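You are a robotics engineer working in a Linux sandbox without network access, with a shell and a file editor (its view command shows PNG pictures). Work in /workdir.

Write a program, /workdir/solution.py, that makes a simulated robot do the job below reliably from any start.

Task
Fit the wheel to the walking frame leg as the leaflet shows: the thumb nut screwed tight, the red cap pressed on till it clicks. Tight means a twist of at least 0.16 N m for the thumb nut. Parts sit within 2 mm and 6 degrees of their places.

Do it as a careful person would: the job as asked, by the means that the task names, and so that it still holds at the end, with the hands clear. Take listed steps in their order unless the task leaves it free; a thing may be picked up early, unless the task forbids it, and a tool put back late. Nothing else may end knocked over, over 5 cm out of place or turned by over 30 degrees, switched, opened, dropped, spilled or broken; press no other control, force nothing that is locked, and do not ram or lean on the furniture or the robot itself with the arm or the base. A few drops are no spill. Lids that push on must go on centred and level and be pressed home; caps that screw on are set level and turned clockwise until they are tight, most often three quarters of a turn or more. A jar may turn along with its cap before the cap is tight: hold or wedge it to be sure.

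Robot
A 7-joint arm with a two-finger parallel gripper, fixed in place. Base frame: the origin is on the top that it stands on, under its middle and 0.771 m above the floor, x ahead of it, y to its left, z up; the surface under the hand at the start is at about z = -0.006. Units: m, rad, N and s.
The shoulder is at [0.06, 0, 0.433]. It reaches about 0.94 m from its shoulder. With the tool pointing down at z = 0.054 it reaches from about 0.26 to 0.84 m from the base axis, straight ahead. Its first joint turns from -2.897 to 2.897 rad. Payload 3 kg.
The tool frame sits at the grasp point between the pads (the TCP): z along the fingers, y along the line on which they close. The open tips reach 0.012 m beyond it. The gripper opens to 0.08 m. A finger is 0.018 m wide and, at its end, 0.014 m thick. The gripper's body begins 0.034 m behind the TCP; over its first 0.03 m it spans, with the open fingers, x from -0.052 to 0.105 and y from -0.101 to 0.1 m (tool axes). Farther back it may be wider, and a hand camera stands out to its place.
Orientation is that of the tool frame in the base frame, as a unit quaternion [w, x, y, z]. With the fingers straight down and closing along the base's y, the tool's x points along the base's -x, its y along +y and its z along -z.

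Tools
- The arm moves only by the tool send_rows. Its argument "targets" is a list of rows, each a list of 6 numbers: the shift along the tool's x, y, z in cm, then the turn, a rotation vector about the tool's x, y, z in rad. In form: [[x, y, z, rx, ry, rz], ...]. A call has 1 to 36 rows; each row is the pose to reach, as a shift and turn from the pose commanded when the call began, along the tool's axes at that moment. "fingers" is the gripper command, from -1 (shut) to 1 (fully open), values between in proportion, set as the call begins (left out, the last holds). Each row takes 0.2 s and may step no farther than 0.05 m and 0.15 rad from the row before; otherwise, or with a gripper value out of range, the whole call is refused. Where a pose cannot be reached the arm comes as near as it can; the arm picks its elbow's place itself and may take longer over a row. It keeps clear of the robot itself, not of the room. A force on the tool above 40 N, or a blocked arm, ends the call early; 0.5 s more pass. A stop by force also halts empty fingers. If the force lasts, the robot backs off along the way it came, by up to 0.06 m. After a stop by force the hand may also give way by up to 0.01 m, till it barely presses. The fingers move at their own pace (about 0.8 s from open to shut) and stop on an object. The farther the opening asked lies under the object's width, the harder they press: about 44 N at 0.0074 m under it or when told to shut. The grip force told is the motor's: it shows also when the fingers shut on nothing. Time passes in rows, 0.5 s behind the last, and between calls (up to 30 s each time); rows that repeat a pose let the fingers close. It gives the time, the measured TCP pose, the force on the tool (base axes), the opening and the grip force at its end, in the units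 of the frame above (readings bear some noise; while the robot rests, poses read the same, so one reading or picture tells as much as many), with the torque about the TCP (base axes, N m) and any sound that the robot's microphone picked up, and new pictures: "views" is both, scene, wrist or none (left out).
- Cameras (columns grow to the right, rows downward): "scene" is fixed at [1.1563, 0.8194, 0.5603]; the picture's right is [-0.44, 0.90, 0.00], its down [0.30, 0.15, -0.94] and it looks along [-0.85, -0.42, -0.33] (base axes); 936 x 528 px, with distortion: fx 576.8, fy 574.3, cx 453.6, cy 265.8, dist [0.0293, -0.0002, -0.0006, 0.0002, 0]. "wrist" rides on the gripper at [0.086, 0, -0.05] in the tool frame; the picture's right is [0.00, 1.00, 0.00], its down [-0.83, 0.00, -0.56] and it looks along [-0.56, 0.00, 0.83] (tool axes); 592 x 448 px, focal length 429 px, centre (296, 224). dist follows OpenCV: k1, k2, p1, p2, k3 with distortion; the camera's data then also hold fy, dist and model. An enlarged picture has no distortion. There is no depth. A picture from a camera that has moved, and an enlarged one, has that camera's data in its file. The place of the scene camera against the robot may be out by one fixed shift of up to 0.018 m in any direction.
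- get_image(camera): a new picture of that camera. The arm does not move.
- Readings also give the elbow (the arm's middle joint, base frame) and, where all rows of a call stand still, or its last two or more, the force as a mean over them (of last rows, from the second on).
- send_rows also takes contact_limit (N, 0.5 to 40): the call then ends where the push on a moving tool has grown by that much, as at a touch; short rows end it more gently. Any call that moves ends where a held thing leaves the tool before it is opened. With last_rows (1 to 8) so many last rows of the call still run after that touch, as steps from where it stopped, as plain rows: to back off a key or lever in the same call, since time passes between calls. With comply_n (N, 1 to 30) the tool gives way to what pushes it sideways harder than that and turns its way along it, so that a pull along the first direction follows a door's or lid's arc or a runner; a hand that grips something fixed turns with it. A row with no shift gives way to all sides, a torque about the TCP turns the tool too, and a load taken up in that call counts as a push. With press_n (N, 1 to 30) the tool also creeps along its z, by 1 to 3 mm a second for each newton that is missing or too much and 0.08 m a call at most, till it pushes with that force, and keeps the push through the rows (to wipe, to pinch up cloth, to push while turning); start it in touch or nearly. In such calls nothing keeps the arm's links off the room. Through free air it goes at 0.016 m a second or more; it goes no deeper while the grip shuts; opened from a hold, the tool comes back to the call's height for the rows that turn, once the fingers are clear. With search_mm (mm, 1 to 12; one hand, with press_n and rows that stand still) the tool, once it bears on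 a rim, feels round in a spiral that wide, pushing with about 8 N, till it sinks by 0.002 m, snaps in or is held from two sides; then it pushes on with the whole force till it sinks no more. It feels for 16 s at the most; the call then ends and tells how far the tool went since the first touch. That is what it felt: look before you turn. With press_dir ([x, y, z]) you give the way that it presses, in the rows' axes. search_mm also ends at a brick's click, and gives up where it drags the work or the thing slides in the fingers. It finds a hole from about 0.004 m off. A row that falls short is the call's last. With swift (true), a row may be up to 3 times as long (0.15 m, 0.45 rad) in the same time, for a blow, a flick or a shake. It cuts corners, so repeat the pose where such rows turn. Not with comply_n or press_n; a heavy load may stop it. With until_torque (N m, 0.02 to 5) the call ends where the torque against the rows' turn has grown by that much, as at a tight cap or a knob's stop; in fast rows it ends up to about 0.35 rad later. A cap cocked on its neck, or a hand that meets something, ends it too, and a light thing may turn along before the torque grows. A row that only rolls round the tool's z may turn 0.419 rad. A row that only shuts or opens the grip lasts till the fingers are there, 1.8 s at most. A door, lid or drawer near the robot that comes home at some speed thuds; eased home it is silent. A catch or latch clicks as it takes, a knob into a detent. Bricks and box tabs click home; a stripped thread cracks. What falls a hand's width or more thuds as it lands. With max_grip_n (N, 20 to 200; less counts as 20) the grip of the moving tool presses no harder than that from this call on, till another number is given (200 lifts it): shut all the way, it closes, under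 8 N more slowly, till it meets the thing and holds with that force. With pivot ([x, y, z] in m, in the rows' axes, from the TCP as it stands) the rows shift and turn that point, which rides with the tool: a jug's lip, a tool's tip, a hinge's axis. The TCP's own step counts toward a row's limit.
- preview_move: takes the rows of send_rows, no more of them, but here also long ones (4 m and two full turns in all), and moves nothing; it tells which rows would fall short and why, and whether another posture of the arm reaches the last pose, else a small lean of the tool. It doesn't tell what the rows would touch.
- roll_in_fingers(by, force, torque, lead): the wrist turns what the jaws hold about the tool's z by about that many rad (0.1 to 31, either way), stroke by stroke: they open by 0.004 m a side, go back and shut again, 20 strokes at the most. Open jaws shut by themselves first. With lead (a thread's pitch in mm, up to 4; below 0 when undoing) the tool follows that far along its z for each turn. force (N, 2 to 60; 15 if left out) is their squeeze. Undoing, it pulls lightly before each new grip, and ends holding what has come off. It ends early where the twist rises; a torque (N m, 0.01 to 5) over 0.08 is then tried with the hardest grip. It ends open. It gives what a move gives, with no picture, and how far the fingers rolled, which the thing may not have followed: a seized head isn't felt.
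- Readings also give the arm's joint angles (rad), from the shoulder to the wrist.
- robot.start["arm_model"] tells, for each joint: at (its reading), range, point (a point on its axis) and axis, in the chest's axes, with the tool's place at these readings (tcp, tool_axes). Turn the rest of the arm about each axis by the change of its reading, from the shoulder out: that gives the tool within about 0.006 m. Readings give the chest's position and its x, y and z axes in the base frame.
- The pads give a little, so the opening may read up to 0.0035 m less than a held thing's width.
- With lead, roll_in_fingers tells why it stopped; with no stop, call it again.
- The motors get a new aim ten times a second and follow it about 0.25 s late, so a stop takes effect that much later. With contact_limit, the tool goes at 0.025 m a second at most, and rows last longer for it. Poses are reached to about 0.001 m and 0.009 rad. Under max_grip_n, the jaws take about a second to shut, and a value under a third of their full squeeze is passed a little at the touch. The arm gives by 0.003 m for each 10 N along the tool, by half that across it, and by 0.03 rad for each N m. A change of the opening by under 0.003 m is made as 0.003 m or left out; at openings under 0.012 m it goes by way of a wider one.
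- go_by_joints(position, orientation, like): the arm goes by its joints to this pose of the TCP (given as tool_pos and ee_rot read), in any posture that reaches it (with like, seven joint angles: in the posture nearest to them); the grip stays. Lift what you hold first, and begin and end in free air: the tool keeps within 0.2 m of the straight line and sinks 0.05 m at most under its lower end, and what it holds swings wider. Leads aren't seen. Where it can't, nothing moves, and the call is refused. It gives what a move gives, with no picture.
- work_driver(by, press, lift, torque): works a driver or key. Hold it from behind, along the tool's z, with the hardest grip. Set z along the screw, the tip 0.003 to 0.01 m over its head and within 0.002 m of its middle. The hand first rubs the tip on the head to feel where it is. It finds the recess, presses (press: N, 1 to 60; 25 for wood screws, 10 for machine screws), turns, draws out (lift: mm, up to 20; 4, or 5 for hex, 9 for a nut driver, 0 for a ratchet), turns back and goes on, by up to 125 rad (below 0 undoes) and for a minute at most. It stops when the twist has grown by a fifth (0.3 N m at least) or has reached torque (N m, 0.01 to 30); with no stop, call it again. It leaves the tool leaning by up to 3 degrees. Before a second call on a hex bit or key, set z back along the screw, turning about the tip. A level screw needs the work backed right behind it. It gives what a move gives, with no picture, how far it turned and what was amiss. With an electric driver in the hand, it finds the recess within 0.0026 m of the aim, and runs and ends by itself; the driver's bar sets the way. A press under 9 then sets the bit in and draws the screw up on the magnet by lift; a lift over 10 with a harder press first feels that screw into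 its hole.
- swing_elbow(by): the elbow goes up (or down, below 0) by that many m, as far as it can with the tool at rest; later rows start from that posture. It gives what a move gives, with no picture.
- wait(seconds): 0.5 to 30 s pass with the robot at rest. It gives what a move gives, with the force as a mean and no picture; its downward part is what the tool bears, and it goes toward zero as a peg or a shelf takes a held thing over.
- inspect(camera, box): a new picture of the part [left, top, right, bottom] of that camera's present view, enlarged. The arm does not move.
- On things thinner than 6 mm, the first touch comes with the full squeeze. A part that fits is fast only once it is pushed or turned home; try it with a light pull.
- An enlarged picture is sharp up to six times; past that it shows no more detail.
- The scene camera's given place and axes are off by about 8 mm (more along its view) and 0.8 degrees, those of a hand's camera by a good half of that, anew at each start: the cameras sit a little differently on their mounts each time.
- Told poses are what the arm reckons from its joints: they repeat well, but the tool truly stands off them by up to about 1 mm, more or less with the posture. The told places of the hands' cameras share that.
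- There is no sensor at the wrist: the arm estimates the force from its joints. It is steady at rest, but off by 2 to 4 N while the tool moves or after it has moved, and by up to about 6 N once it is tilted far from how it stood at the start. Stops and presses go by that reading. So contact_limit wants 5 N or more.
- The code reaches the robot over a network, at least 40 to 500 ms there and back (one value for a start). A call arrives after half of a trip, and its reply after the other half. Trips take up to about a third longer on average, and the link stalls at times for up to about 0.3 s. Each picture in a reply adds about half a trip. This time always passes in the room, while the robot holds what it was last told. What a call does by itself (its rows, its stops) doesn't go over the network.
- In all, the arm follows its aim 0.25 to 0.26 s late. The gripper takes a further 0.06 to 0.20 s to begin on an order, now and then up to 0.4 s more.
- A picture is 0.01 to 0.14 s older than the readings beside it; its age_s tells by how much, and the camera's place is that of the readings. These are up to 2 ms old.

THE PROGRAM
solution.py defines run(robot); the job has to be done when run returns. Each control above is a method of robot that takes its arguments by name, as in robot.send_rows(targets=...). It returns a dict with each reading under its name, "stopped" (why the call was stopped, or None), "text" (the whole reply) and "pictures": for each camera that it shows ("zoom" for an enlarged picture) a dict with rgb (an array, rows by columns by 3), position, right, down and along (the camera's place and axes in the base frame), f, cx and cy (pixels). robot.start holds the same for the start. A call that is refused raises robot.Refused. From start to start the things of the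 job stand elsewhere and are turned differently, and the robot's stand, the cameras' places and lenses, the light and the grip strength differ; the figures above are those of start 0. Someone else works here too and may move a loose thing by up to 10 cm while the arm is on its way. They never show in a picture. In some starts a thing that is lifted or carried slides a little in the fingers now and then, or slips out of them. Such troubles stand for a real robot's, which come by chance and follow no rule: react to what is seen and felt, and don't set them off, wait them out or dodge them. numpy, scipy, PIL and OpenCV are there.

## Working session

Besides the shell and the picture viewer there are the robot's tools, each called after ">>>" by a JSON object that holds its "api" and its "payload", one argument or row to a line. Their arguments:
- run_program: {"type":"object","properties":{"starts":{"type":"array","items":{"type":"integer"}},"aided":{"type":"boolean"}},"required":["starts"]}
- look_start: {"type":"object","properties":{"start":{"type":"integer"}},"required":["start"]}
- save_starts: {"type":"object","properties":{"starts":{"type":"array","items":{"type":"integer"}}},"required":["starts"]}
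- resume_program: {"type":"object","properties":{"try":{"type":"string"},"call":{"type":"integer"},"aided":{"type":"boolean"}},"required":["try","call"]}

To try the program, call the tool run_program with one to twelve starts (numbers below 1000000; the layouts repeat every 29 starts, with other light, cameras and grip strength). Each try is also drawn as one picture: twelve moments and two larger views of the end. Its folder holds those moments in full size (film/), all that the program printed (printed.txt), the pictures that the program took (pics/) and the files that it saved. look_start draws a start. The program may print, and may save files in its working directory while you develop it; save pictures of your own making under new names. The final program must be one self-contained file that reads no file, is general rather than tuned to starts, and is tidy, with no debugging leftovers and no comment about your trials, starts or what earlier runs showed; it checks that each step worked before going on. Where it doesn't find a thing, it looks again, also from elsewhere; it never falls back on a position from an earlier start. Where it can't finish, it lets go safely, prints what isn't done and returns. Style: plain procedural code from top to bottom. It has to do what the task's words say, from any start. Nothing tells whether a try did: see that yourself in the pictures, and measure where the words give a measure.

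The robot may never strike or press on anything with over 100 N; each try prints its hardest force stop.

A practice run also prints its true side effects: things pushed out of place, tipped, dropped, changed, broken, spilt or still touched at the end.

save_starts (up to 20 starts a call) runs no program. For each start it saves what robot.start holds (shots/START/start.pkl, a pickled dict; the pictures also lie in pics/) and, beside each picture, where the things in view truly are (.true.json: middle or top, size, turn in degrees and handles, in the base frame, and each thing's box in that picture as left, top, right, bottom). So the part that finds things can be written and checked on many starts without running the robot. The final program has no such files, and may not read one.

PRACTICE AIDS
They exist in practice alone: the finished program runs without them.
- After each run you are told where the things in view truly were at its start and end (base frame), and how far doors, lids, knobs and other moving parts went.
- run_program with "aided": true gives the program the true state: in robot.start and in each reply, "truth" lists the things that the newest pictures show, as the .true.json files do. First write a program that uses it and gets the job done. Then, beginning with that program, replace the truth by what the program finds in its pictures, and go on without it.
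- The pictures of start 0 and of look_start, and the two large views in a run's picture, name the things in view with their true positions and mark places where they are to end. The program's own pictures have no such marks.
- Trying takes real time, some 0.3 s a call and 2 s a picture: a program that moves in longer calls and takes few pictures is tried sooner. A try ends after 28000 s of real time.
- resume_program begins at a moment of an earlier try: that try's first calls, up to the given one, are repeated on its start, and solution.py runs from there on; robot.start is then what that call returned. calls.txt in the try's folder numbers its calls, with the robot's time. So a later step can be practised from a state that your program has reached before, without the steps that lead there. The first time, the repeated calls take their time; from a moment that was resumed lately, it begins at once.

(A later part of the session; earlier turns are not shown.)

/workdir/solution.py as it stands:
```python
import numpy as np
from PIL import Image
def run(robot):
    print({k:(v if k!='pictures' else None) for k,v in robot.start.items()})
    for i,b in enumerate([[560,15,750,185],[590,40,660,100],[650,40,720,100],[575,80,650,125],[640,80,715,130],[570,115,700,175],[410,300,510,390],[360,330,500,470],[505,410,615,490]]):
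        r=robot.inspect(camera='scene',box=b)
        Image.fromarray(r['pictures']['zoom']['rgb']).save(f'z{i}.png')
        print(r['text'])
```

View /tmp/sc0.png

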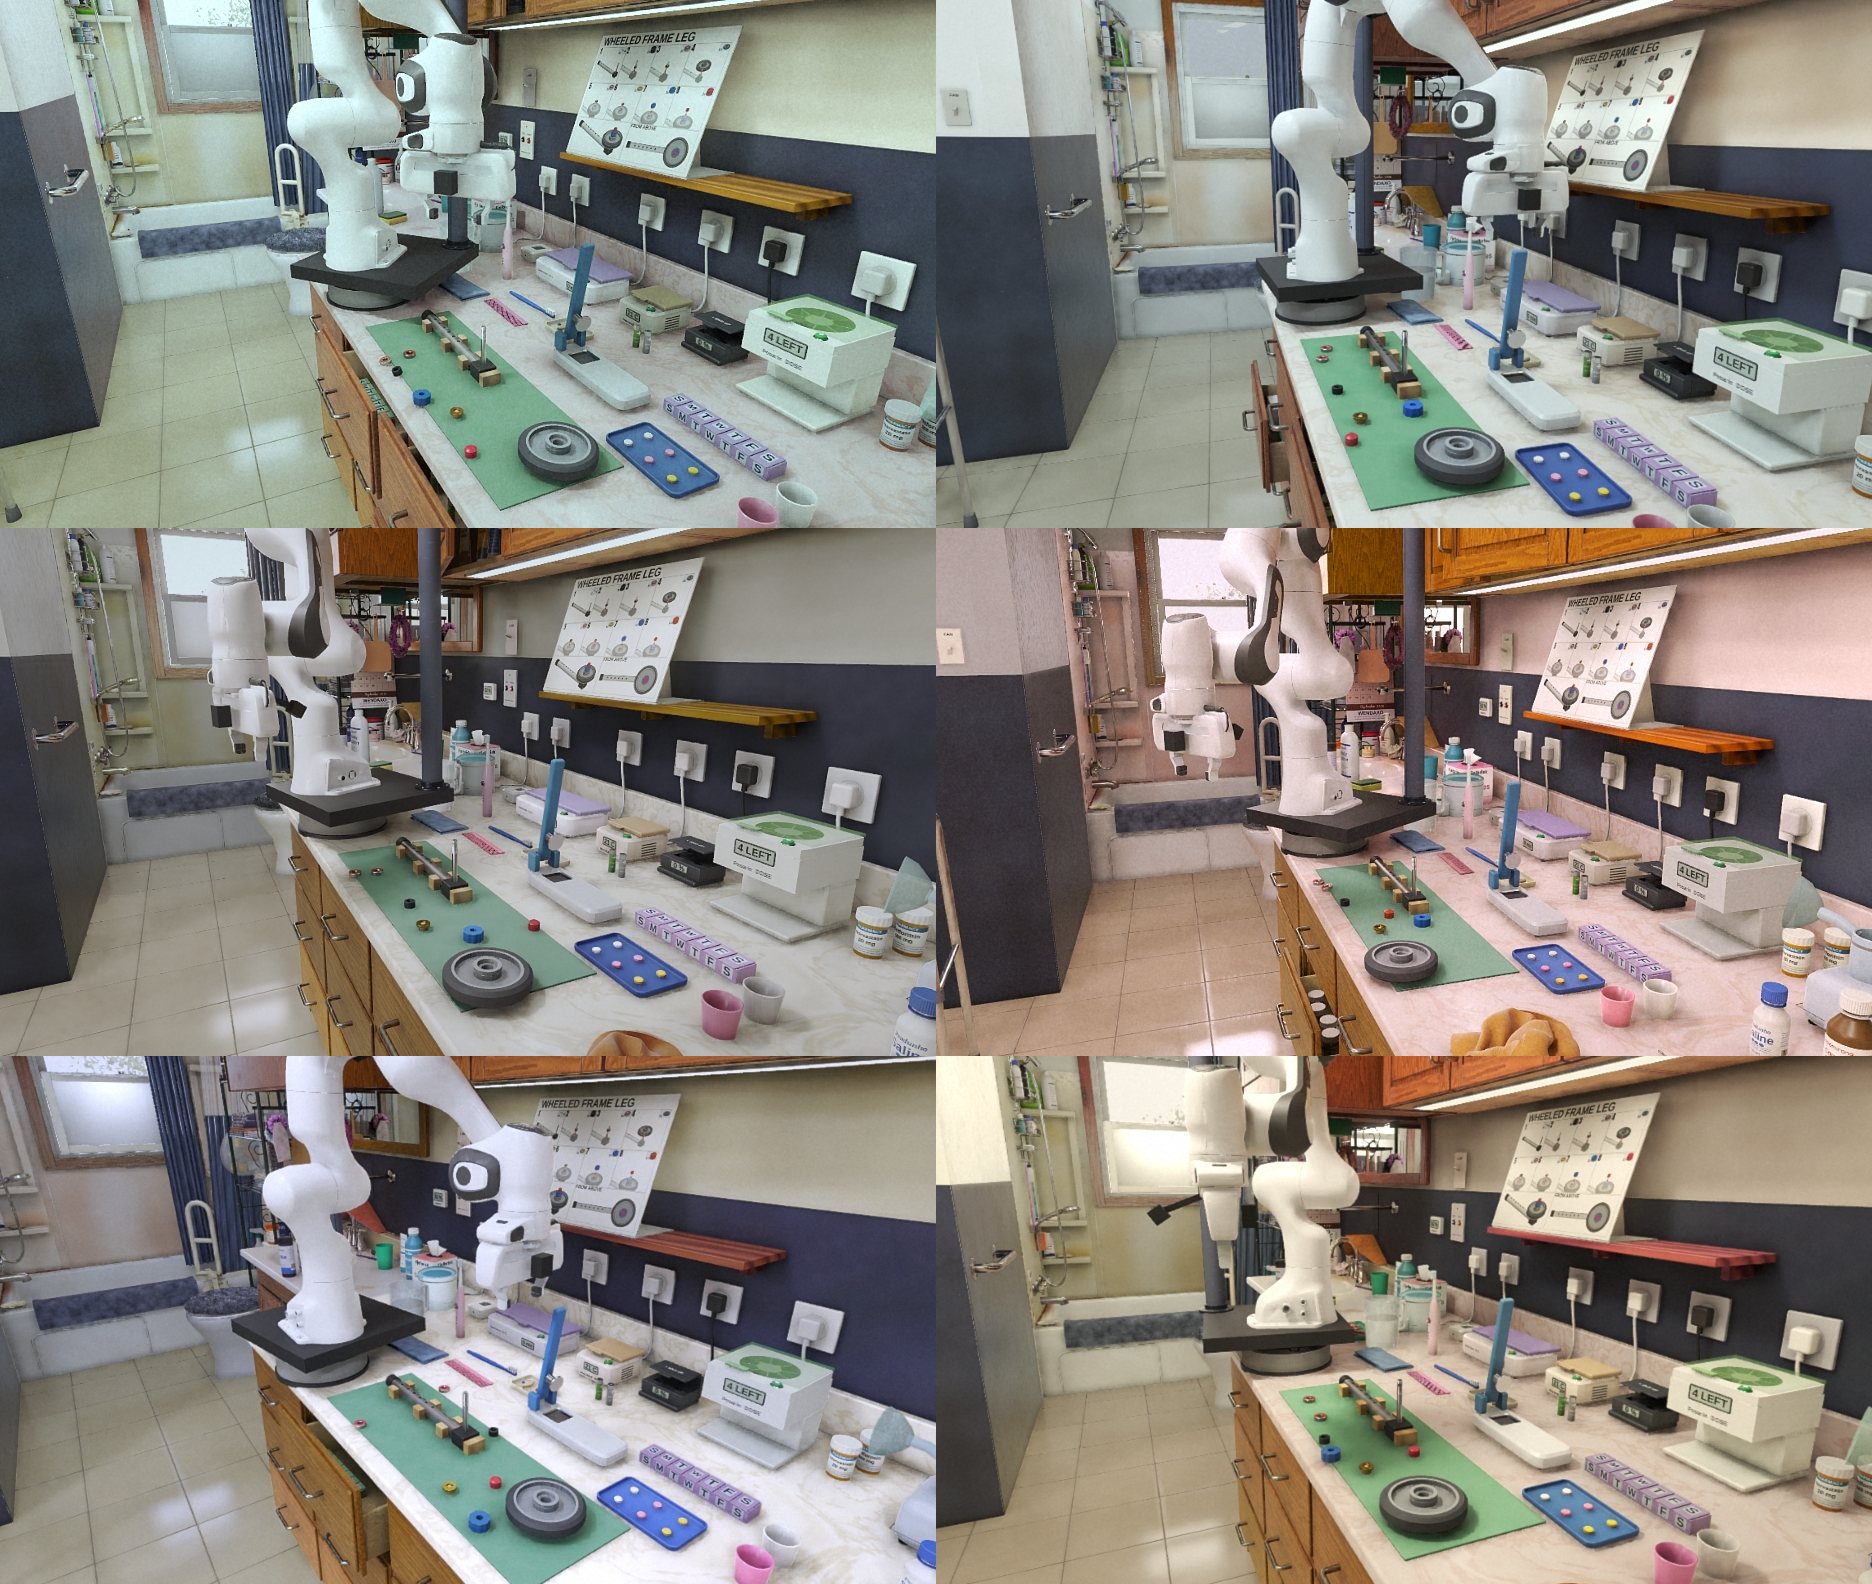

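View /tmp/wr.png

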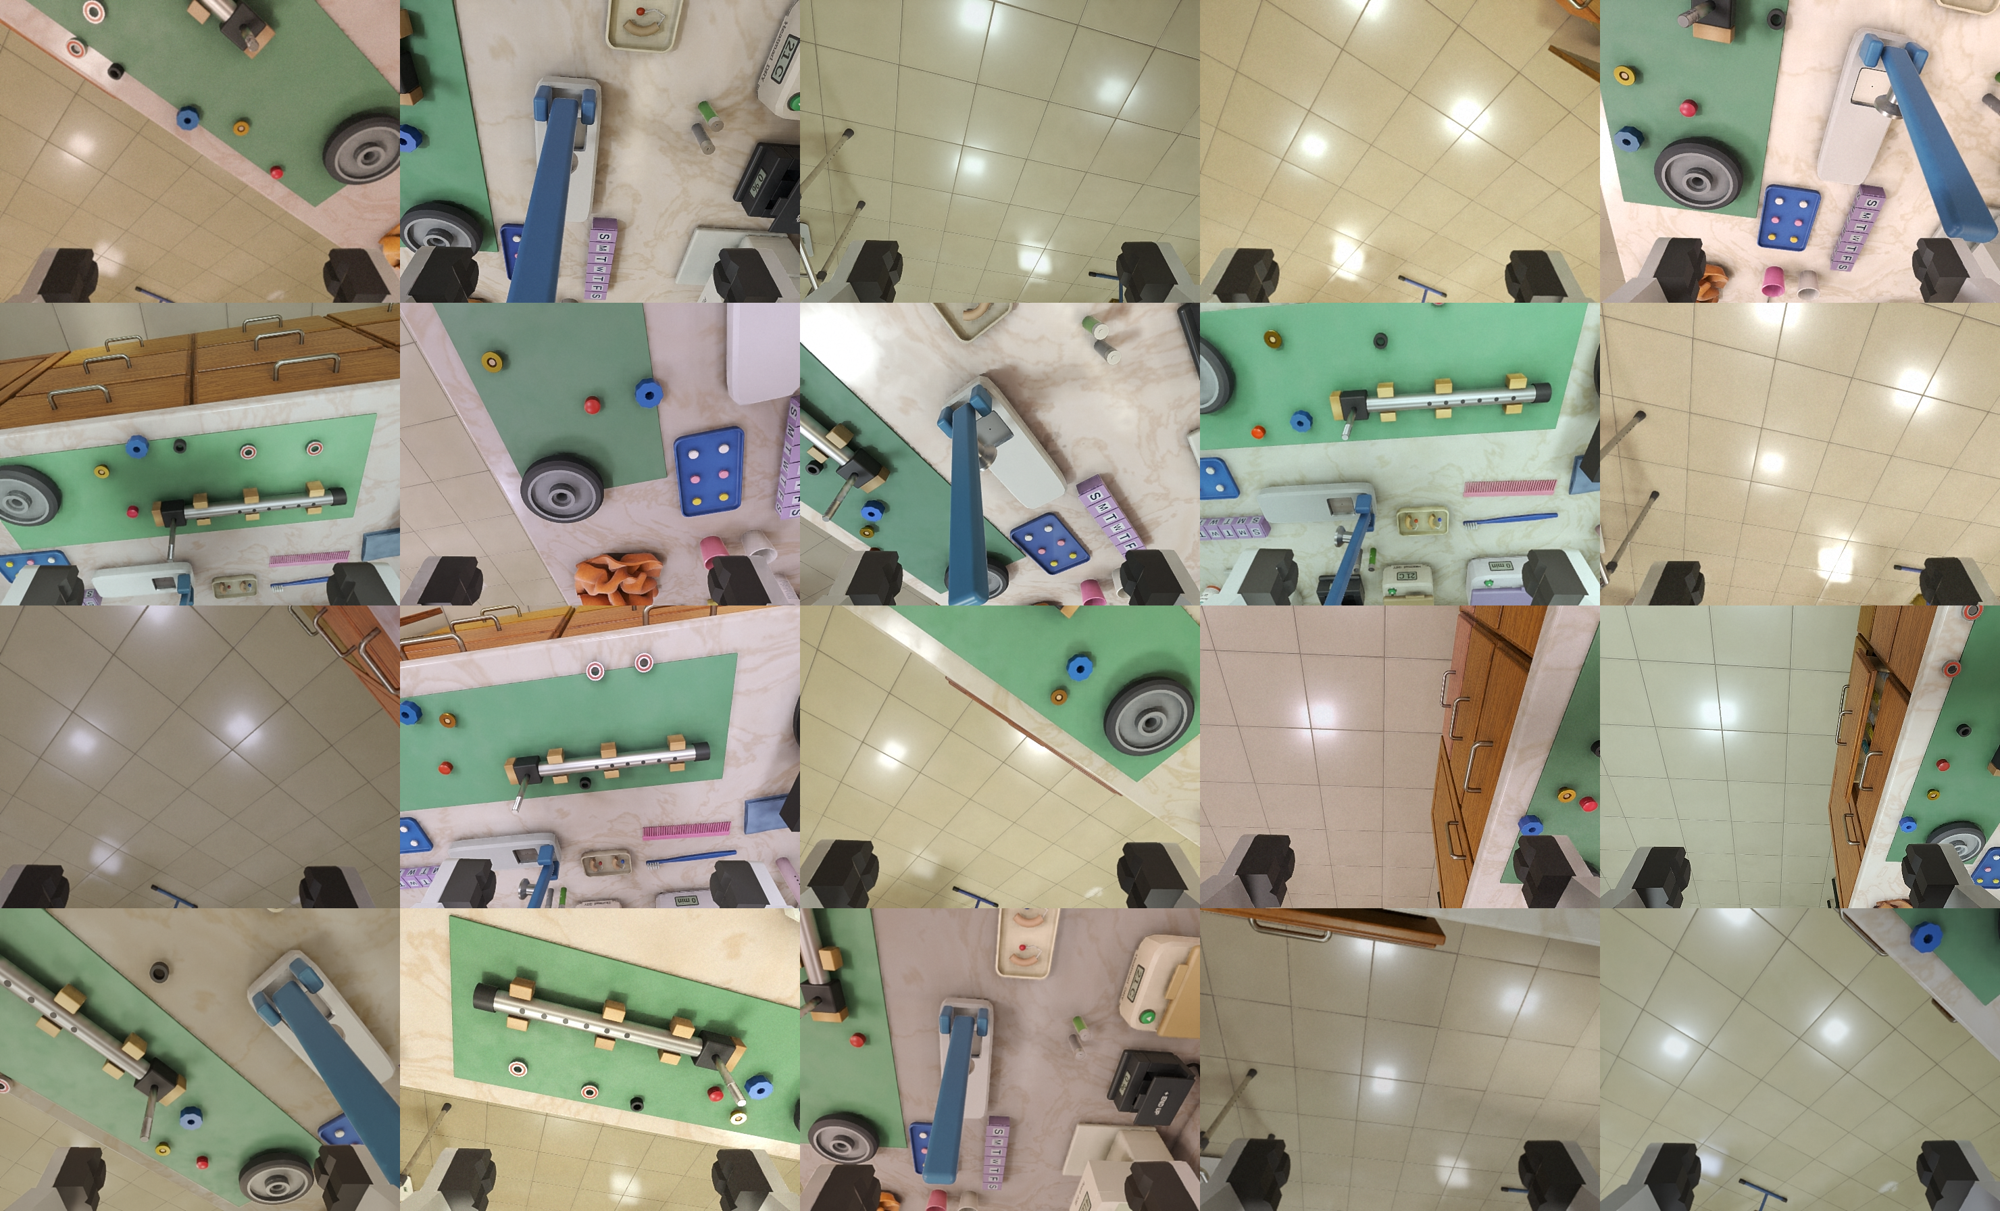

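```bash
cd /workdir && cat > tab.py <<'EOF'
import json,pickle,numpy as np,sys
from scipy.spatial.transform import Rotation as Ro
np.set_printoptions(precision=3,suppress=True,linewidth=200)
for s in map(int,sys.argv[1:]):
    T=json.load(open(f'shots/{s}/pics/000_scene.true.json'))['things']
    T2=json.load(open(f'shots/{s}/pics/000_wrist.true.json'))['things']
    st=pickle.load(open(f'shots/{s}/start.pkl','rb'))
    leg=[t for t in T if t['name']=='walking frame leg'][0]
    a=np.radians(leg['yaw']);R=np.array([[np.cos(a),np.sin(a)],[-np.sin(a),np.cos(a)]]);c=np.array(leg['centre'][:2])
    f=lambda p:np.round(R@(np.array(p[:2])-c)*1000).astype(int)
    print(s,'leg',leg['centre'],leg['size'],leg['yaw'],leg['foot_top_z'],'base',f([0,0]),'sh',f([.06,0]),'tcp',f(st['tool_pos']),st['tool_pos'][2],np.array(st['joint angles']))
    out=''
    seen=[]
    for t in T+T2:
        if t['name'] in('axle spacer','ball bearing','frame wheel','thick washer','thumb nut','axle cap','crusher lever','wheel jig') and t['centre'] not in seen:
            seen.append(t['centre'])
            out+=f" {t['name'].split()[-1][:5]}{f(t['centre'])}"+(f"T{t['tilt']}" if t.get('tilt') else '')+(f"({t['now']})" if 'now' in t else '')
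            if t['name']=='frame wheel': out+=f"r={np.hypot(*t['centre'][:2]):.3f}"
    print('   ',out)
EOF
python3 tab.py $(seq 0 19)
```

```text
0 leg [0.19, 0.33, 0.051] [0.297, 0.038, 0.107] 51.0 [-0.002, 0.105] base [-376  -60] sh [-338 -107] tcp [109 -43] 0.3151 [ 0.969 -0.108  0.063  2.527  0.01   0.721  1.025]
     space[  45 -141]T19 beari[ -9 -96] wheel[388 -12]r=0.765 beari[  -7 -147]T10 washe[ 223 -100] nut[ 156 -135] cap[ 324 -124] lever[157 189](80.0) jig[130 -33]
1 leg [0.394, 0.029, 0.05] [0.304, 0.039, 0.109] -4.0 [-0.004, 0.105] base [-391  -56] sh [-331  -52] tcp [ 97 218] 0.2622 [ 0.487  0.147  0.005  2.375 -0.002  0.621  0.494]
     space[ 110 -116] beari[ -45 -114] wheel[389  -5]r=0.782 beari[-101  -96] washe[ 229 -103] nut[222 -15] cap[ 290 -131] lever[160 187](80.0)
2 leg [0.03, 0.406, 0.05] [0.306, 0.039, 0.11] 75.0 [-0.005, 0.105] base [-400  -76] sh [-384 -134] tcp [ -25 -323] 0.269 [ 0.792 -0.122  0.035  2.7    0.009  0.564  0.82 ]
     space[141 -91] beari[-32 -98] wheel[423 -82]r=0.823 beari[ -44 -140] washe[ 231 -101] nut[294 -40] cap[306  64] jig[133 -33]
3 leg [0.152, 0.355, 0.049] [0.295, 0.038, 0.106] 56.0 [-0.004, 0.102] base [-379  -72] sh [-346 -122] tcp [  24 -394] 0.2788 [ 0.339 -0.009  0.005  2.529  0.     0.623  0.344]
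     space[  68 -126] beari[ -85 -149] wheel[ 378 -107]r=0.758 beari[ -38 -139]T16 washe[223 -98] nut[211 -12] cap[157 -61]
4 leg [0.364, 0.019, 0.051] [0.312, 0.04, 0.112] -11.0 [-0.005, 0.107] base [-354  -88] sh [-295  -77] tcp [168 100] 0.2838 [ 0.161  0.073  0.012  2.405 -0.002  0.663  0.175]
     space[140  65] beari[ -38 -136] wheel[369 -12]r=0.727 beari[-74  91] washe[ 236 -102] nut[ 330 -110] cap[268 -29] lever[161 188](80.0) jig[136 -34]
5 leg [0.121, -0.385, 0.052] [0.307, 0.039, 0.11] -82.0 [-0.004, 0.107] base [-398  -66] sh [-390   -7] tcp [  51 -278] 0.3287 [-1.969  0.047 -0.012  2.297  0.     0.799 -1.979]
     space[ 102 -131] beari[  -1 -105] wheel[376 -78]r=0.774 beari[-100  -97] washe[ 232 -104] nut[ 164 -140] cap[208  -8] jig[134 -35]
6 leg [0.29, 0.121, 0.051] [0.296, 0.038, 0.107] 13.0 [-0.003, 0.104] base [-310  -53] sh [-251  -66] tcp [242  18] 0.2764 [ 0.368  0.101  0.028  2.389 -0.005  0.651  0.398]
     space[ 77 -86] beari[ -34 -152] wheel[415 -76]r=0.726 beari[  18 -144]T12 washe[224 -98] nut[299  64] cap[300  -4] lever[154 190](80.0) jig[129 -32]
7 leg [0.214, 0.242, 0.049] [0.307, 0.039, 0.11] 36.0 [-0.006, 0.104] base [-315  -70] sh [-267 -105] tcp [126 253] 0.2824 [ 1.346  0.169  0.023  2.276 -0.005  0.696  1.372]
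     space[ 98 -60] beari[ -36 -119] wheel[435 -31]r=0.752 beari[ -34 -159] washe[ 231 -105] nut[203 -57] cap[ 277 -142] lever[162 187](80.0)
8 leg [0.071, -0.32, 0.047] [0.291, 0.037, 0.105] -86.0 [-0.005, 0.1] base [-324  -49] sh [-320   11] tcp [ 48 -86] 0.3456 [-1.758 -0.386 -0.002  2.714 -0.003  0.815 -1.759]
     space[ 80 -85] beari[   5 -133] wheel[347 -64]r=0.672 beari[ -50 -148] washe[219 -97] nut[214  23] cap[288  38] lever[154 189](80.0) jig[127 -33]
9 leg [0.061, 0.393, 0.052] [0.299, 0.038, 0.108] 75.0 [-0.002, 0.106] base [-395  -43] sh [-380 -101] tcp [ -11 -449] 0.2772 [0.552 0.119 0.002 2.361 0.    0.661 0.559]
     space[ 133 -119] beari[-30 -95] wheel[388 -48]r=0.783 beari[ -33 -146]T12 washe[226 -99] nut[261  -3] cap[176  -8]
10 leg [0.186, 0.325, 0.051] [0.29, 0.037, 0.104] 48.0 [-0.002, 0.103] base [-366  -79] sh [-326 -124] tcp [  51 -328] 0.2464 [ 0.337 -0.002  0.005  2.637  0.     0.506  0.342]
     space[  85 -138]T20 beari[-16 -99] wheel[364 -29]r=0.732 beari[  18 -148] washe[219 -96] nut[172 -63] cap[197  12] jig[127 -32]
11 leg [0.098, -0.375, 0.047] [0.291, 0.037, 0.105] -82.0 [-0.005, 0.1] base [-385  -45] sh [-377   15] tcp [  -9 -160] 0.3203 [-1.862 -0.248 -0.012  2.663 -0.005  0.724 -1.873]
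     space[45 43] beari[   3 -137]T17 wheel[441 -35]T9r=0.827 beari[ -60 -140]T14 washe[220 -98] nut[ 271 -115] cap[261 -17] jig[127 -33] lever[153 190](80.0)
12 leg [0.15, 0.343, 0.05] [0.308, 0.039, 0.111] 54.0 [-0.006, 0.105] base [-366  -80] sh [-330 -129] tcp [118 -85] 0.349 [ 0.984 -0.178  0.058  2.503  0.007  0.815  1.033]
     space[ 84 109] beari[ -34 -132] wheel[356 -50]r=0.723 beari[-101  -98] washe[ 232 -103] nut[226 -56] cap[219  57] lever[161 188](80.0) jig[134 -35]
13 leg [0.317, 0.045, 0.048] [0.292, 0.037, 0.105] -2.0 [-0.005, 0.1] base [-315  -56] sh [-255  -54] tcp [  56 -324] 0.2417 [-0.742 -0.028 -0.007  2.69   0.     0.48  -0.747]
     space[148 -81] beari[ -24 -143]T11 wheel[416 -34]r=0.732 beari[ -71 -125] washe[221 -98] nut[ 281 -129] cap[237 -61] jig[127 -34]
14 leg [0.381, 0.035, 0.052] [0.293, 0.037, 0.105] -4.0 [-0.001, 0.105] base [-378  -61] sh [-318  -57] tcp [ -34 -364] 0.3511 [-0.892 -0.278 -0.003  2.599 -0.002  0.82  -0.894]
     space[ 86 -91] beari[ -83 -145]T10 wheel[347 -14]r=0.726 beari[  -9 -145]T11 washe[221 -98] nut[ 303 -122] cap[ 154 -101]
15 leg [0.183, 0.309, 0.055] [0.31, 0.039, 0.112] 45.0 [-0.001, 0.11] base [-348  -89] sh [-305 -132] tcp [ 79 140] 0.2494 [ 1.388  0.093  0.012  2.496 -0.003  0.553  1.401]
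     space[ 50 105] beari[  -3 -161] wheel[414 -20]r=0.765 beari[-101 -100] washe[ 234 -103] nut[219 -23] cap[305 -86] lever[161 188](80.0) jig[136 -34]
16 leg [0.056, 0.487, 0.049] [0.297, 0.038, 0.107] 75.0 [-0.005, 0.102] base [-485  -72] sh [-469 -130] tcp [-25  65] 0.2544 [ 2.094  0.122 -0.365  2.449  0.079  0.581  1.667]
     space[  74 -115] beari[   3 -109] wheel[351 -43]r=0.836 beari[-97 -95] washe[225 -98] nut[223 -40] cap[173 -67] lever[155 190](80.0) jig[130 -33]
17 leg [0.395, 0.029, 0.05] [0.304, 0.039, 0.11] -5.0 [-0.004, 0.105] base [-391  -63] sh [-331  -58] tcp [ 54 227] 0.3326 [ 0.508 -0.065  0.042  2.424  0.005  0.782  0.546]
     space[126 -58] beari[  18 -102] wheel[415 -31]r=0.807 beari[-100  -97] washe[ 230 -100] nut[ 297 -115] cap[203  28] lever[158 189](80.0)
18 leg [0.012, 0.394, 0.05] [0.311, 0.04, 0.112] 81.0 [-0.006, 0.106] base [-391  -50] sh [-382 -109] tcp [  33 -219] 0.2519 [ 1.119 -0.014  0.035  2.632  0.002  0.524  1.154]
     space[ 113 -132] beari[  21 -152]T11 wheel[388 -57]r=0.779 beari[ -27 -149]T14 washe[ 235 -103] nut[188  21] cap[194 -54] jig[136 -34] lever[161 189](80.0)
19 leg [0.156, 0.285, 0.052] [0.307, 0.039, 0.111] 51.0 [-0.003, 0.108] base [-320  -58] sh [-282 -105] tcp [ 209 -243] 0.3139 [0.616 0.052 0.    2.335 0.    0.754 0.616]
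     space[  79 -111] beari[   7 -149]T12 wheel[400 -28]r=0.720 beari[ -14 -103] washe[ 232 -103] nut[ 315 -139] cap[179 -73] jig[134 -35]
```

>>> {"api": "save_starts", "payload": {
  "starts": [29,30,31,32,33,34,35,36,37,38,39,40,41,42,43,44,45,46,47,48]
}}

```text
shots/29: start.pkl, pics/000_scene.true.json, pics/000_wrist.true.json
shots/30: start.pkl, pics/000_scene.true.json, pics/000_wrist.true.json
shots/31: start.pkl, pics/000_scene.true.json, pics/000_wrist.true.json
shots/32: start.pkl, pics/000_scene.true.json, pics/000_wrist.true.json
shots/33: start.pkl, pics/000_scene.true.json, pics/000_wrist.true.json
shots/34: start.pkl, pics/000_scene.true.json, pics/000_wrist.true.json
shots/35: start.pkl, pics/000_scene.true.json, pics/000_wrist.true.json
shots/36: start.pkl, pics/000_scene.true.json, pics/000_wrist.true.json
shots/37: start.pkl, pics/000_scene.true.json, pics/000_wrist.true.json
shots/38: start.pkl, pics/000_scene.true.json, pics/000_wrist.true.json
shots/39: start.pkl, pics/000_scene.true.json, pics/000_wrist.true.json
shots/40: start.pkl, pics/000_scene.true.json, pics/000_wrist.true.json
shots/41: start.pkl, pics/000_scene.true.json, pics/000_wrist.true.json
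shots/42: start.pkl, pics/000_scene.true.json, pics/000_wrist.true.json
shots/43: start.pkl, pics/000_scene.true.json, pics/000_wrist.true.json
shots/44: start.pkl, pics/000_scene.true.json, pics/000_wrist.true.json
shots/45: start.pkl, pics/000_scene.true.json, pics/000_wrist.true.json
shots/46: start.pkl, pics/000_scene.true.json, pics/000_wrist.true.json
shots/47: start.pkl, pics/000_scene.true.json, pics/000_wrist.true.json
shots/48: start.pkl, pics/000_scene.true.json, pics/000_wrist.true.json
```

```bash
cd /workdir && python3 tab.py 29 30 31 32 33 34 40 45; python3 - <<'EOF'
import pickle,json
for s in (0,1,2,29,30,31):
    st=pickle.load(open(f'/workdir/shots/{s}/start.pkl','rb'))
    for c,p in st['pictures'].items():
        print(s,c,{k:v for k,v in p.items() if k!='rgb'},p['rgb'].shape)
EOF
```

```text
29 leg [0.189, 0.331, 0.051] [0.297, 0.038, 0.107] 51.0 [-0.002, 0.105] base [-376  -61] sh [-338 -108] tcp [ 113 -211] 0.3363 [ 0.609 -0.117  0.058  2.473  0.009  0.785  0.66 ]
     space[  45 -143]T19 beari[ -9 -96] wheel[387 -12]r=0.765 beari[  -7 -149]T10 washe[ 223 -101] nut[ 156 -137] cap[ 324 -125] jig[129 -34] lever[157 188](80.0)
30 leg [0.394, 0.029, 0.05] [0.304, 0.039, 0.109] -4.0 [-0.004, 0.105] base [-391  -56] sh [-331  -52] tcp [ 92 -49] 0.2585 [ 0.431 -0.054 -0.501  2.648 -0.049  0.541 -0.026]
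     space[ 110 -116] beari[ -45 -114] wheel[389  -5]r=0.782 beari[-101  -96] washe[ 229 -103] nut[222 -15] cap[ 290 -131] jig[133 -35] lever[160 187](80.0)
31 leg [0.03, 0.406, 0.05] [0.306, 0.039, 0.11] 75.0 [-0.005, 0.105] base [-400  -76] sh [-384 -134] tcp [ 15 110] 0.3428 [ 0.953 -0.183  0.901  2.447  0.197  0.819  1.71 ]
     space[141 -91] beari[-32 -98] wheel[423 -82]r=0.823 beari[ -44 -140] washe[ 231 -101] nut[294 -40] cap[306  64] lever[158 189](80.0) jig[133 -33]
32 leg [0.152, 0.355, 0.049] [0.295, 0.038, 0.106] 56.0 [-0.004, 0.102] base [-379  -72] sh [-346 -122] tcp [ 99 199] 0.3458 [ 1.63   0.103 -0.028  2.173  0.003  0.864  1.6  ]
     space[  68 -126] beari[ -84 -149] wheel[ 378 -107]r=0.758 beari[ -38 -139]T16 washe[222 -97] nut[210 -11] cap[156 -60] lever[154 190](80.0)
33 leg [0.364, 0.019, 0.051] [0.312, 0.04, 0.112] -11.0 [-0.005, 0.107] base [-354  -88] sh [-295  -77] tcp [133 -23] 0.3269 [ 0.024 -0.192 -0.093  2.583 -0.026  0.749 -0.049]
     space[140  65] beari[ -38 -136] wheel[369 -12]r=0.727 beari[-74  91] washe[ 236 -102] nut[ 330 -110] cap[268 -29] lever[161 188](80.0) jig[136 -34]
34 leg [0.121, -0.385, 0.052] [0.307, 0.039, 0.11] -82.0 [-0.004, 0.107] base [-398  -66] sh [-390   -7] tcp [ -87 -309] 0.3108 [-2.175 -0.166 -0.042  2.608 -0.01   0.7   -2.208]
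     space[ 102 -131] beari[  -1 -105] wheel[376 -78]r=0.774 beari[-100  -97] washe[ 232 -104] nut[ 164 -140] cap[208  -8]
40 leg [0.098, -0.375, 0.047] [0.291, 0.037, 0.105] -82.0 [-0.005, 0.1] base [-385  -45] sh [-377   15] tcp [58 71] 0.2694 [-1.288 -0.038 -0.016  2.599  0.     0.581 -1.302]
     space[45 43] beari[   3 -137]T17 wheel[441 -35]T9r=0.827 beari[ -60 -140]T14 washe[220 -98] nut[ 271 -115] cap[261 -17] lever[153 190](80.0) jig[127 -33]
45 leg [0.056, 0.487, 0.049] [0.297, 0.038, 0.107] 75.0 [-0.005, 0.102] base [-485  -72] sh [-469 -130] tcp [-56 263] 0.3073 [ 2.269  0.225 -0.206  2.121  0.063  0.801  2.023]
     space[  74 -115] beari[   3 -109] wheel[351 -43]r=0.836 beari[-97 -94] washe[225 -98] nut[223 -40] cap[173 -66] lever[155 190](80.0)
0 scene {'position': array([1.1563, 0.8194, 0.5603]), 'right': array([-0.4419,  0.8971,  0.    ]), 'down': array([ 0.2954,  0.1455, -0.9442]), 'along': array([-0.847 , -0.4172, -0.3293]), 'f': 576.8, 'cx': 453.6, 'cy': 265.8, 'fy': 574.3, 'dist': array([ 0.0293, -0.0002, -0.0006,  0.0002,  0.    ]), 'model': 'radial', 'age_s': 0.123} (528, 936, 3)
0 wrist {'position': array([0.2046, 0.3875, 0.3651]), 'right': array([-5.e-04,  1.e+00,  8.e-04]), 'down': array([0.8264, 0.    , 0.563 ]), 'along': array([ 0.563 ,  0.001 , -0.8264]), 'f': 429.2, 'cx': 296.0, 'cy': 224.0, 'age_s': 0.025} (448, 592, 3)
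1 scene {'position': array([ 1.453 , -0.3428,  0.4351]), 'right': array([0.3426, 0.9395, 0.    ]), 'down': array([ 0.2019, -0.0736, -0.9766]), 'along': array([-0.9175,  0.3346, -0.2149]), 'f': 616.3, 'cx': 453.6, 'cy': 265.8, 'fy': 613.6, 'dist': array([ 0.0293, -0.0002, -0.0006,  0.0002,  0.    ]), 'model': 'radial', 'age_s': 0.036} (528, 936, 3)
1 wrist {'position': array([0.4185, 0.2393, 0.3122]), 'right': array([-8.e-04,  1.e+00, -1.e-04]), 'down': array([8.279e-01, 8.000e-04, 5.608e-01]), 'along': array([ 5.608e-01,  3.000e-04, -8.279e-01]), 'f': 429.2, 'cx': 296.0, 'cy': 224.0, 'age_s': 0.029} (448, 592, 3)
2 scene {'position': array([0.6999, 1.3017, 0.4382]), 'right': array([-0.779,  0.627,  0.   ]), 'down': array([ 0.1496,  0.1858, -0.9711]), 'along': array([-0.6089, -0.7565, -0.2386]), 'f': 579.6, 'cx': 453.6, 'cy': 265.8, 'fy': 577.0, 'dist': array([ 0.0293, -0.0002, -0.0006,  0.0002,  0.    ]), 'model': 'radial', 'age_s': 0.057} (528, 936, 3)
2 wrist {'position': array([0.2479, 0.2984, 0.319 ]), 'right': array([-8.e-04,  1.e+00, -1.e-04]), 'down': array([8.260e-01, 7.000e-04, 5.636e-01]), 'along': array([ 5.636e-01,  4.000e-04, -8.260e-01]), 'f': 429.2, 'cx': 296.0, 'cy': 224.0, 'age_s': 0.03} (448, 592, 3)
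29 scene {'position': array([1.2474, 0.5722, 0.4457]), 'right': array([-0.2325,  0.9726,  0.    ]), 'down': array([ 0.2134,  0.051 , -0.9756]), 'along': array([-0.9489, -0.2268, -0.2194]), 'f': 639.0, 'cx': 453.6, 'cy': 265.8, 'fy': 636.2, 'dist': array([ 0.0293, -0.0002, -0.0006,  0.0002,  0.    ]), 'model': 'radial', 'age_s': 0.061} (528, 936, 3)
29 wrist {'position': array([0.336 , 0.2859, 0.386 ]), 'right': array([ 5.e-04,  1.e+00, -2.e-03]), 'down': array([8.262e-01, 7.000e-04, 5.634e-01]), 'along': array([ 0.5634, -0.0019, -0.8262]), 'f': 429.2, 'cx': 296.0, 'cy': 224.0, 'age_s': 0.04} (448, 592, 3)
30 scene {'position': array([ 1.6596, -0.682 ,  0.5068]), 'right': array([0.511 , 0.8596, 0.    ]), 'down': array([ 0.1706, -0.1014, -0.9801]), 'along': array([-0.8425,  0.5009, -0.1985]), 'f': 709.4, 'cx': 453.6, 'cy': 265.8, 'fy': 706.3, 'dist': array([ 0.0293, -0.0002, -0.0006,  0.0002,  0.    ]), 'model': 'radial', 'age_s': 0.077} (528, 936, 3)
30 wrist {'position': array([ 0.3954, -0.0268,  0.3089]), 'right': array([-1.e-03,  1.e+00,  6.e-04]), 'down': array([8.272e-01, 5.000e-04, 5.618e-01]), 'along': array([ 0.5618,  0.0011, -0.8273]), 'f': 429.2, 'cx': 296.0, 'cy': 224.0, 'age_s': 0.046} (448, 592, 3)
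31 scene {'position': array([0.8748, 1.0479, 0.5552]), 'right': array([-0.5685,  0.8227,  0.    ]), 'down': array([ 0.2865,  0.198 , -0.9374]), 'along': array([-0.7712, -0.533 , -0.3482]), 'f': 540.5, 'cx': 453.6, 'cy': 265.8, 'fy': 538.1, 'dist': array([ 0.0293, -0.0002, -0.0006,  0.0002,  0.    ]), 'model': 'radial', 'age_s': 0.046} (528, 936, 3)
31 wrist {'position': array([-0.1595,  0.4482,  0.3927]), 'right': array([1.2e-03, 1.0e+00, 2.0e-04]), 'down': array([ 0.8268, -0.0011,  0.5625]), 'along': array([ 5.625e-01, -5.000e-04, -8.268e-01]), 'f': 429.2, 'cx': 296.0, 'cy': 224.0, 'age_s': 0.047} (448, 592, 3)
```

```bash
cd /workdir
cat > lib0.py <<'EOF'
import numpy as np, pickle
from scipy.spatial.transform import Rotation as Rot
np.set_printoptions(precision=4,suppress=True,linewidth=200)
S={}
LOG=[]
def note(r):
    if 'tool_pos' in r:
        w,x,y,z=r['ee_rot']; S['p']=np.array(r['tool_pos']); S['R']=Rot.from_quat([x,y,z,w]).as_matrix(); S['r']=r
    if 'truth' in r: S['truth']=r['truth']
    return r
def down(psi,tilt=0):
    R=np.array([[np.cos(psi),np.sin(psi),0],[np.sin(psi),-np.cos(psi),0],[0,0,-1]])
    return R@Rot.from_rotvec([0,tilt,0]).as_matrix()
def move(robot,p,R=None,step=0.04,hold=0,**kw):
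    R=S['R'] if R is None else R
    d=S['R'].T@(np.array(p)-S['p']); w=Rot.from_matrix(S['R'].T@R).as_rotvec()
    n=int(max(1,np.ceil(np.linalg.norm(d)/step),np.ceil(np.linalg.norm(w)/0.14)))
    rows=[list(np.r_[d*100,w]*k/n) for k in range(1,n+1)]
    rows+= [rows[-1]]*hold
    return note(robot.send_rows(targets=[[float(v) for v in r] for r in rows],**kw))
def show(tag,r):
    print(tag,'|',r['text'].replace('\n','; ').split('; joint angles')[0], '| stopped',r['stopped'], '|', r['text'].split('chest axes')[-1][52:].replace('\n','; '))
def proj(pic,P):
    d=np.array(P)-pic['position']; z=d@pic['along']
    return np.array([pic['cx']+pic['f']*(d@pic['right'])/z, pic['cy']+pic.get('fy',pic['f'])*(d@pic['down'])/z]),z
def wrist_cam():
    c=S['p']+S['R']@np.array([0.0871,0,-0.05])
    return dict(position=c,right=S['R'][:,1],down=S['R']@np.array([-0.8264,0,-0.563]),along=S['R']@np.array([-0.563,0,0.8264]),f=429.2,cx=296.,cy=224.)
def zoom(robot,P,half,cam='wrist',tag=''):
    c=wrist_cam() if cam=='wrist' else robot.start['pictures']['scene']
    W,H=(592,448) if cam=='wrist' else (936,528)
    uv,z=proj(c,P); h=half*c['f']/z; w=h*W/H
    uv=np.clip(uv,[w,h],[W-w,H-h])
    r=robot.inspect(camera=cam,box=[int(uv[0]-w),int(uv[1]-h),int(uv[0]+w),int(uv[1]+h)])
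    LOG.append(dict(tag=tag,cam=cam,pic=r['pictures']['zoom'],p=S['p'].copy(),R=S['R'].copy(),truth=r.get('truth'),grip=S['r']['grip_width']))
    return r
def full(robot,cam='wrist',tag=''):
    r=robot.get_image(camera=cam)
    LOG.append(dict(tag=tag,cam=cam,pic=r['pictures'][cam],p=S['p'].copy(),R=S['R'].copy(),truth=r.get('truth'),grip=S['r']['grip_width']))
    return r
def save():
    pickle.dump(LOG,open('log.pkl','wb'))
def things(robot,name):
    out=[]
    for t in robot.start['truth']:
        if t['name']==name and t['centre'] not in [o['centre'] for o in out]: out.append(t)
    return out
EOF
cat > ex1.py <<'EOF'
def run(robot):
    note(robot.start)
    leg=things(robot,'walking frame leg')[0]
    a=np.radians(leg['yaw']); u=np.array([np.cos(a),np.sin(a),0]); v=np.array([-np.sin(a),np.cos(a),0])
    L=leg['size'][0]
    ax=np.array(leg['centre'])+u*(L/2-leg['size'][1]/2); ax[2]=leg['foot_top_z'][1]
    print('axle',ax)
    psi=a+np.pi
    show('up',move(robot,[*S['p'][:2],0.33]))
    show('sv',move(robot,ax*[1,1,0]-v*0.05+[0,0,0.33],down(psi,0.4)))
    r=full(robot,tag='survey'); print(r['text'], r.keys())
    for dpsi in (0,1.2,2.4):
        show('a',move(robot,ax+[0,0,0.04],down(psi+dpsi)))
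        full(robot,tag='axle')
        zoom(robot,ax,0.015,tag='axlez')
    show('a',move(robot,ax+[0,0,0.04],down(psi)))
    for name in ('axle spacer','ball bearing','thick washer','thumb nut','axle cap','frame wheel'):
        t=things(robot,name)[0]; c=np.array(t['centre'])
        show(name,move(robot,[c[0],c[1],0.13]))
        show(name,move(robot,c+[0,0,0.06]))
        zoom(robot,c,t['size'][0]*0.7,tag=name)
        zoom(robot,c,t['size'][0]*0.7,cam='scene',tag=name)
        show(name,move(robot,[c[0],c[1],0.13]))
    zoom(robot,S['p'],0.06,cam='scene',tag='hand')
    show('shut',move(robot,S['p'],fingers=-1,hold=4))
    zoom(robot,S['p'],0.02,tag='shut')
    save()
EOF
cat lib0.py ex1.py > solution.py
cat > sheet.py <<'EOF'
import sys,pickle,numpy as np,cv2
from PIL import Image
def sheet(ims,out,cols=4,w=480,labels=None):
    h=int(w*448/592); rows=(len(ims)+cols-1)//cols
    W=np.zeros((rows*h,cols*w,3),np.uint8)
    for k,im in enumerate(ims):
        s=min(w/im.shape[1],h/im.shape[0]); t=cv2.resize(im,(int(im.shape[1]*s),int(im.shape[0]*s)),interpolation=cv2.INTER_AREA).copy()
        cv2.putText(t,str(labels[k] if labels else k),(3,14),0,0.5,(255,255,0),1)
        W[(k//cols)*h:(k//cols)*h+t.shape[0],(k%cols)*w:(k%cols)*w+t.shape[1]]=t
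    Image.fromarray(W).save(out)
if __name__=='__main__':
    L=pickle.load(open(sys.argv[1]+'/log.pkl','rb'))
    idx=eval(sys.argv[2]) if len(sys.argv)>2 else range(len(L))
    idx=[i for i in idx if i<len(L)]
    cols=int(sys.argv[3]) if len(sys.argv)>3 else 4
    w=int(sys.argv[4]) if len(sys.argv)>4 else 480
    sheet([L[i]['pic']['rgb'] for i in idx],'/tmp/s.png',cols,w,[f"{i} {L[i]['tag']}" for i in idx])
EOF
```

```text
(no output)
```

>>> {"api": "run_program", "payload": {
  "starts": [1],
  "aided": true
}}

```text
start 1: the program crashed; ended at 41 s after 41 calls; force stops 0; side effects: none; picture: runs/004_start1/film.png
truly, at the start (base frame, m): walking frame leg middle [0.394, 0.029, 0.05], turned -4.0 degrees; axle spacer middle [0.496, -0.094, 0.001], turned -55.0 degrees; ball bearing middle [0.341, -0.082, -0.001], turned 161.0 degrees; frame wheel middle [0.782, -0.003, 0.013], turned 8.0 degrees; ball bearing middle [0.287, -0.06, -0.001], turned -4.0 degrees; thick washer middle [0.615, -0.09, 0.005], turned -4.0 degrees; thumb nut middle [0.614, -0.001, 0.003], turned 162.0 degrees; axle cap middle [0.674, -0.122, 0.003], turned 122.0 degrees; crusher lever middle [0.567, 0.204, 0.136], turned to 80.0 degrees (shut 0.0, open 80.0); right hearing aid middle [0.48, 0.281, 0.001], turned -4.0 degrees; hearing aid dish middle [0.457, 0.283, -0.001], turned -4.0 degrees; rechargeable battery middle [0.573, 0.364, 0.017], turned 86.0 degrees; tablet crusher middle [0.641, 0.199, 0.025], turned 86.0 degrees; hearing aid dryer start button middle [0.542, 0.434, 0.05], slid to -0.0 (shut 0.0, open 0.003); rechargeable battery middle [0.603, 0.362, 0.017], turned 86.0 degrees; hearing aid dryer lid middle [0.513, 0.496, 0.053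], turned to -0.0 degrees (shut 0.0, open 105.0)
truly, at the end (base frame, m): walking frame leg middle [0.394, 0.029, 0.05], turned -4.0 degrees; axle spacer middle [0.496, -0.094, 0.001], turned -55.0 degrees; ball bearing middle [0.341, -0.082, -0.001], turned 161.0 degrees; frame wheel middle [0.782, -0.003, 0.013], turned 8.0 degrees; ball bearing middle [0.287, -0.06, -0.001], turned -4.0 degrees; thick washer middle [0.615, -0.09, 0.005], turned -4.0 degrees; thumb nut middle [0.614, -0.001, 0.003], turned 162.0 degrees; axle cap middle [0.674, -0.122, 0.003], turned 122.0 degrees; tablet middle [0.809, 0.105, -0.002], turned 86.0 degrees; tablet middle [0.854, 0.102, -0.002], turned 86.0 degrees; tablet counting tray middle [0.855, 0.122, -0.003], turned -4.0 degrees; tablet middle [0.812, 0.145, -0.002], turned 86.0 degrees; tablet middle [0.899, 0.098, -0.002], turned 86.0 degrees; tablet middle [0.857, 0.142, -0.002], turned 86.0 degrees; tablet middle [0.902, 0.138, -0.002], turned 86.0 degrees; monday lid middle [0.809, 0.244, 0.015], turned to -0.0 degrees (shut 0.0, open 115.0)
truly, parts that move: crusher lever turns from 0 (shut) to 80 (open) degrees: 80 at the start, 80 to 80 on the way, 80 at the end; hearing aid dryer start button slides from 0 (shut) to 3 (open) mm: -0 at the start, -0 to -0 on the way, -0 at the end; hearing aid dryer lid turns from 0 (shut) to 105 (open) degrees: -0 at the start, -0 to -0 on the way, -0 at the end; top hearing drawer slides from 0 (shut) to 380 (open) mm: 47 at the start, 47 to 47 on the way, 47 at the end; top tablet drawer slides from 0 (shut) to 380 (open) mm: 28.5 at the start, 28.5 to 28.5 on the way, 28.5 at the end; monday lid turns from 0 (shut) to 115 (open) degrees: -0 at the start, -0 to -0 on the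 way, -0 at the end
tool_pos: [0.6141, -0.0008, 0.1296]; ee_rot: [-0.002, 0.037, 0.999, -0.001]; contact_force: [-0.4, 0.7, 0.0]; moment: [-0.17, -0.09, -0.05]; grip_width: 0.0802; gripper_force: 0.0 | stopped None | ]
thumb nut | clock: 32.4; tool_pos: [0.6144, -0.0015, 0.0632]; ee_rot: [-0.002, 0.037, 0.999, 0.0]; contact_force: [-0.5, -0.2, 1.7]; moment: [-0.05, -0.03, 0.05]; grip_width: 0.0802; gripper_force: 0.1 | stopped None | ]
thumb nut | clock: 33.9; tool_pos: [0.6132, -0.0001, 0.1303]; ee_rot: [-0.002, 0.037, 0.999, 0.0]; contact_force: [-0.2, 1.4, -0.8]; moment: [-0.16, 0.01, -0.04]; grip_width: 0.0802; gripper_force: 0.0 | stopped None | ]
axle cap | clock: 35.4; tool_pos: [0.6749, -0.1223, 0.1293]; ee_rot: [-0.003, 0.037, 0.999, 0.001]; contact_force: [-1.1, 0.1, 0.0]; moment: [-0.1, 0.03, -0.02]; grip_width: 0.0802; gripper_force: 0.1 | stopped None | ]
axle cap | clock: 36.6; tool_pos: [0.6742, -0.1218, 0.0638]; ee_rot: [-0.002, 0.038, 0.999, 0.0]; contact_force: [-1.0, -0.1, -0.3]; moment: [-0.03, -0.16, 0.04]; grip_width: 0.0802; gripper_force: 0.0 | stopped None | ]
axle cap | clock: 38.0; tool_pos: [0.674, -0.1222, 0.1301]; ee_rot: [-0.002, 0.037, 0.999, 0.0]; contact_force: [-0.7, -0.2, 0.4]; moment: [0.03, 0.06, -0.03]; grip_width: 0.0802; gripper_force: 0.1 | stopped None | ]
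frame wheel | clock: 39.7; tool_pos: [0.7817, -0.0026, 0.1296]; ee_rot: [-0.003, 0.038, 0.999, -0.001]; contact_force: [-0.1, -1.4, 0.2]; moment: [-0.01, -0.06, -0.05]; grip_width: 0.0802; gripper_force: 0.1 | stopped None | 0, 1.0]]
frame wheel | clock: 40.9; tool_pos: [0.7821, -0.0027, 0.0736]; ee_rot: [-0.002, 0.037, 0.999, 0.0]; contact_force: [-0.7, -0.2, 0.2]; moment: [-0.05, 0.01, -0.07]; grip_width: 0.0802; gripper_force: 0.1 | stopped None | ]
Traceback (most recent call last):
  File "solution.py", line 68, in run
    zoom(robot,c,t['size'][0]*0.7,tag=name)
    ~~~~^^^^^^^^^^^^^^^^^^^^^^^^^^^^^^^^^^^
  File "solution.py", line 34, in zoom
    r=robot.inspect(camera=cam,box=[int(uv[0]-w),int(uv[1]-h),int(uv[0]+w),int(uv[1]+h)])
Refused: -91 is not a number from 0 to 592
```

```bash
cd /workdir && ls runs/004_start1/pics | grep png | tr '\n' ' '; python3 - <<'EOF'
import glob,numpy as np
from PIL import Image
from sheet import sheet
fs=sorted(glob.glob('runs/004_start1/pics/*.png'))[2:]
sheet([np.array(Image.open(f).convert('RGB')) for f in fs],'/tmp/s.png',4,490,[f[-14:] for f in fs])
EOF
head -c 1500 runs/004_start1/printed.txt
```

```text
000_scene.png 000_wrist.png 003_wrist.png 006_wrist.png 007_zoom.png 009_wrist.png 010_zoom.png 013_wrist.png 014_zoom.png 019_zoom.png 020_zoom.png 025_zoom.png 026_zoom.png 030_zoom.png 031_zoom.png 036_zoom.png 037_zoom.png 042_zoom.png 043_zoom.png axle [0.5262 0.0198 0.105 ]
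up | clock: 1.1; tool_pos: [0.5054, 0.2395, 0.3298]; ee_rot: [0.0, 0.0, 1.0, 0.0]; contact_force: [0.8, 0.7, -0.2]; moment: [-0.08, 0.17, -0.02]; grip_width: 0.0802; gripper_force: 0.0 | stopped None | ]
sv | clock: 4.0; tool_pos: [0.5241, -0.0293, 0.3297]; ee_rot: [-0.199, 0.032, 0.979, 0.006]; contact_force: [-1.0, 0.9, -1.5]; moment: [-0.25, 0.14, 0.01]; grip_width: 0.0802; gripper_force: 0.1 | stopped None | ]
taken dict_keys(['stopped', 'text', 'taken', 'truth', 'pictures'])
a | clock: 5.8; tool_pos: [0.5254, 0.0197, 0.1461]; ee_rot: [-0.002, 0.038, 0.999, -0.001]; contact_force: [-0.1, 0.1, 1.6]; moment: [-0.05, 0.08, 0.03]; grip_width: 0.0802; gripper_force: 0.0 | stopped None | ]
a | clock: 8.9; tool_pos: [0.5271, 0.0197, 0.1446]; ee_rot: [0.003, -0.538, 0.843, -0.002]; contact_force: [0.2, 0.2, 0.7]; moment: [-0.07, 0.1, -0.08]; grip_width: 0.0802; gripper_force: 0.0 | stopped None | ]
a | clock: 12.6; tool_pos: [0.5253, 0.0199, 0.1446]; ee_rot: [-0.001, 0.918, -0.396, -0.001]; contact_force: [-0.8, 0.2, -0.1]; moment: [0.0, 0.03, 0.05]; grip_width: 0.0802; gripper_force: 0.1 | stopped None | ]
a | clock: 17.2; tool_pos: [0.5266, 0.0195, 0.1449]; ee_rot: [-0.002, 0.038, 0.999, 0.0]; contact_force: [1.1, 1.0, 1.1]; moment: [-0.18, 0.23, 0.01]; grip_width: 0.0802; gripper_force: 0.0 | stopped None | ]
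axle spacer | clock: 18.6; tool_pos: [0.4965, -0.0948, 0.1303]; ee_rot: [-0.002, 0.038, 0.999, 0.001]; contact_force: [-0.3, 0.1, 0.4]; moment
```

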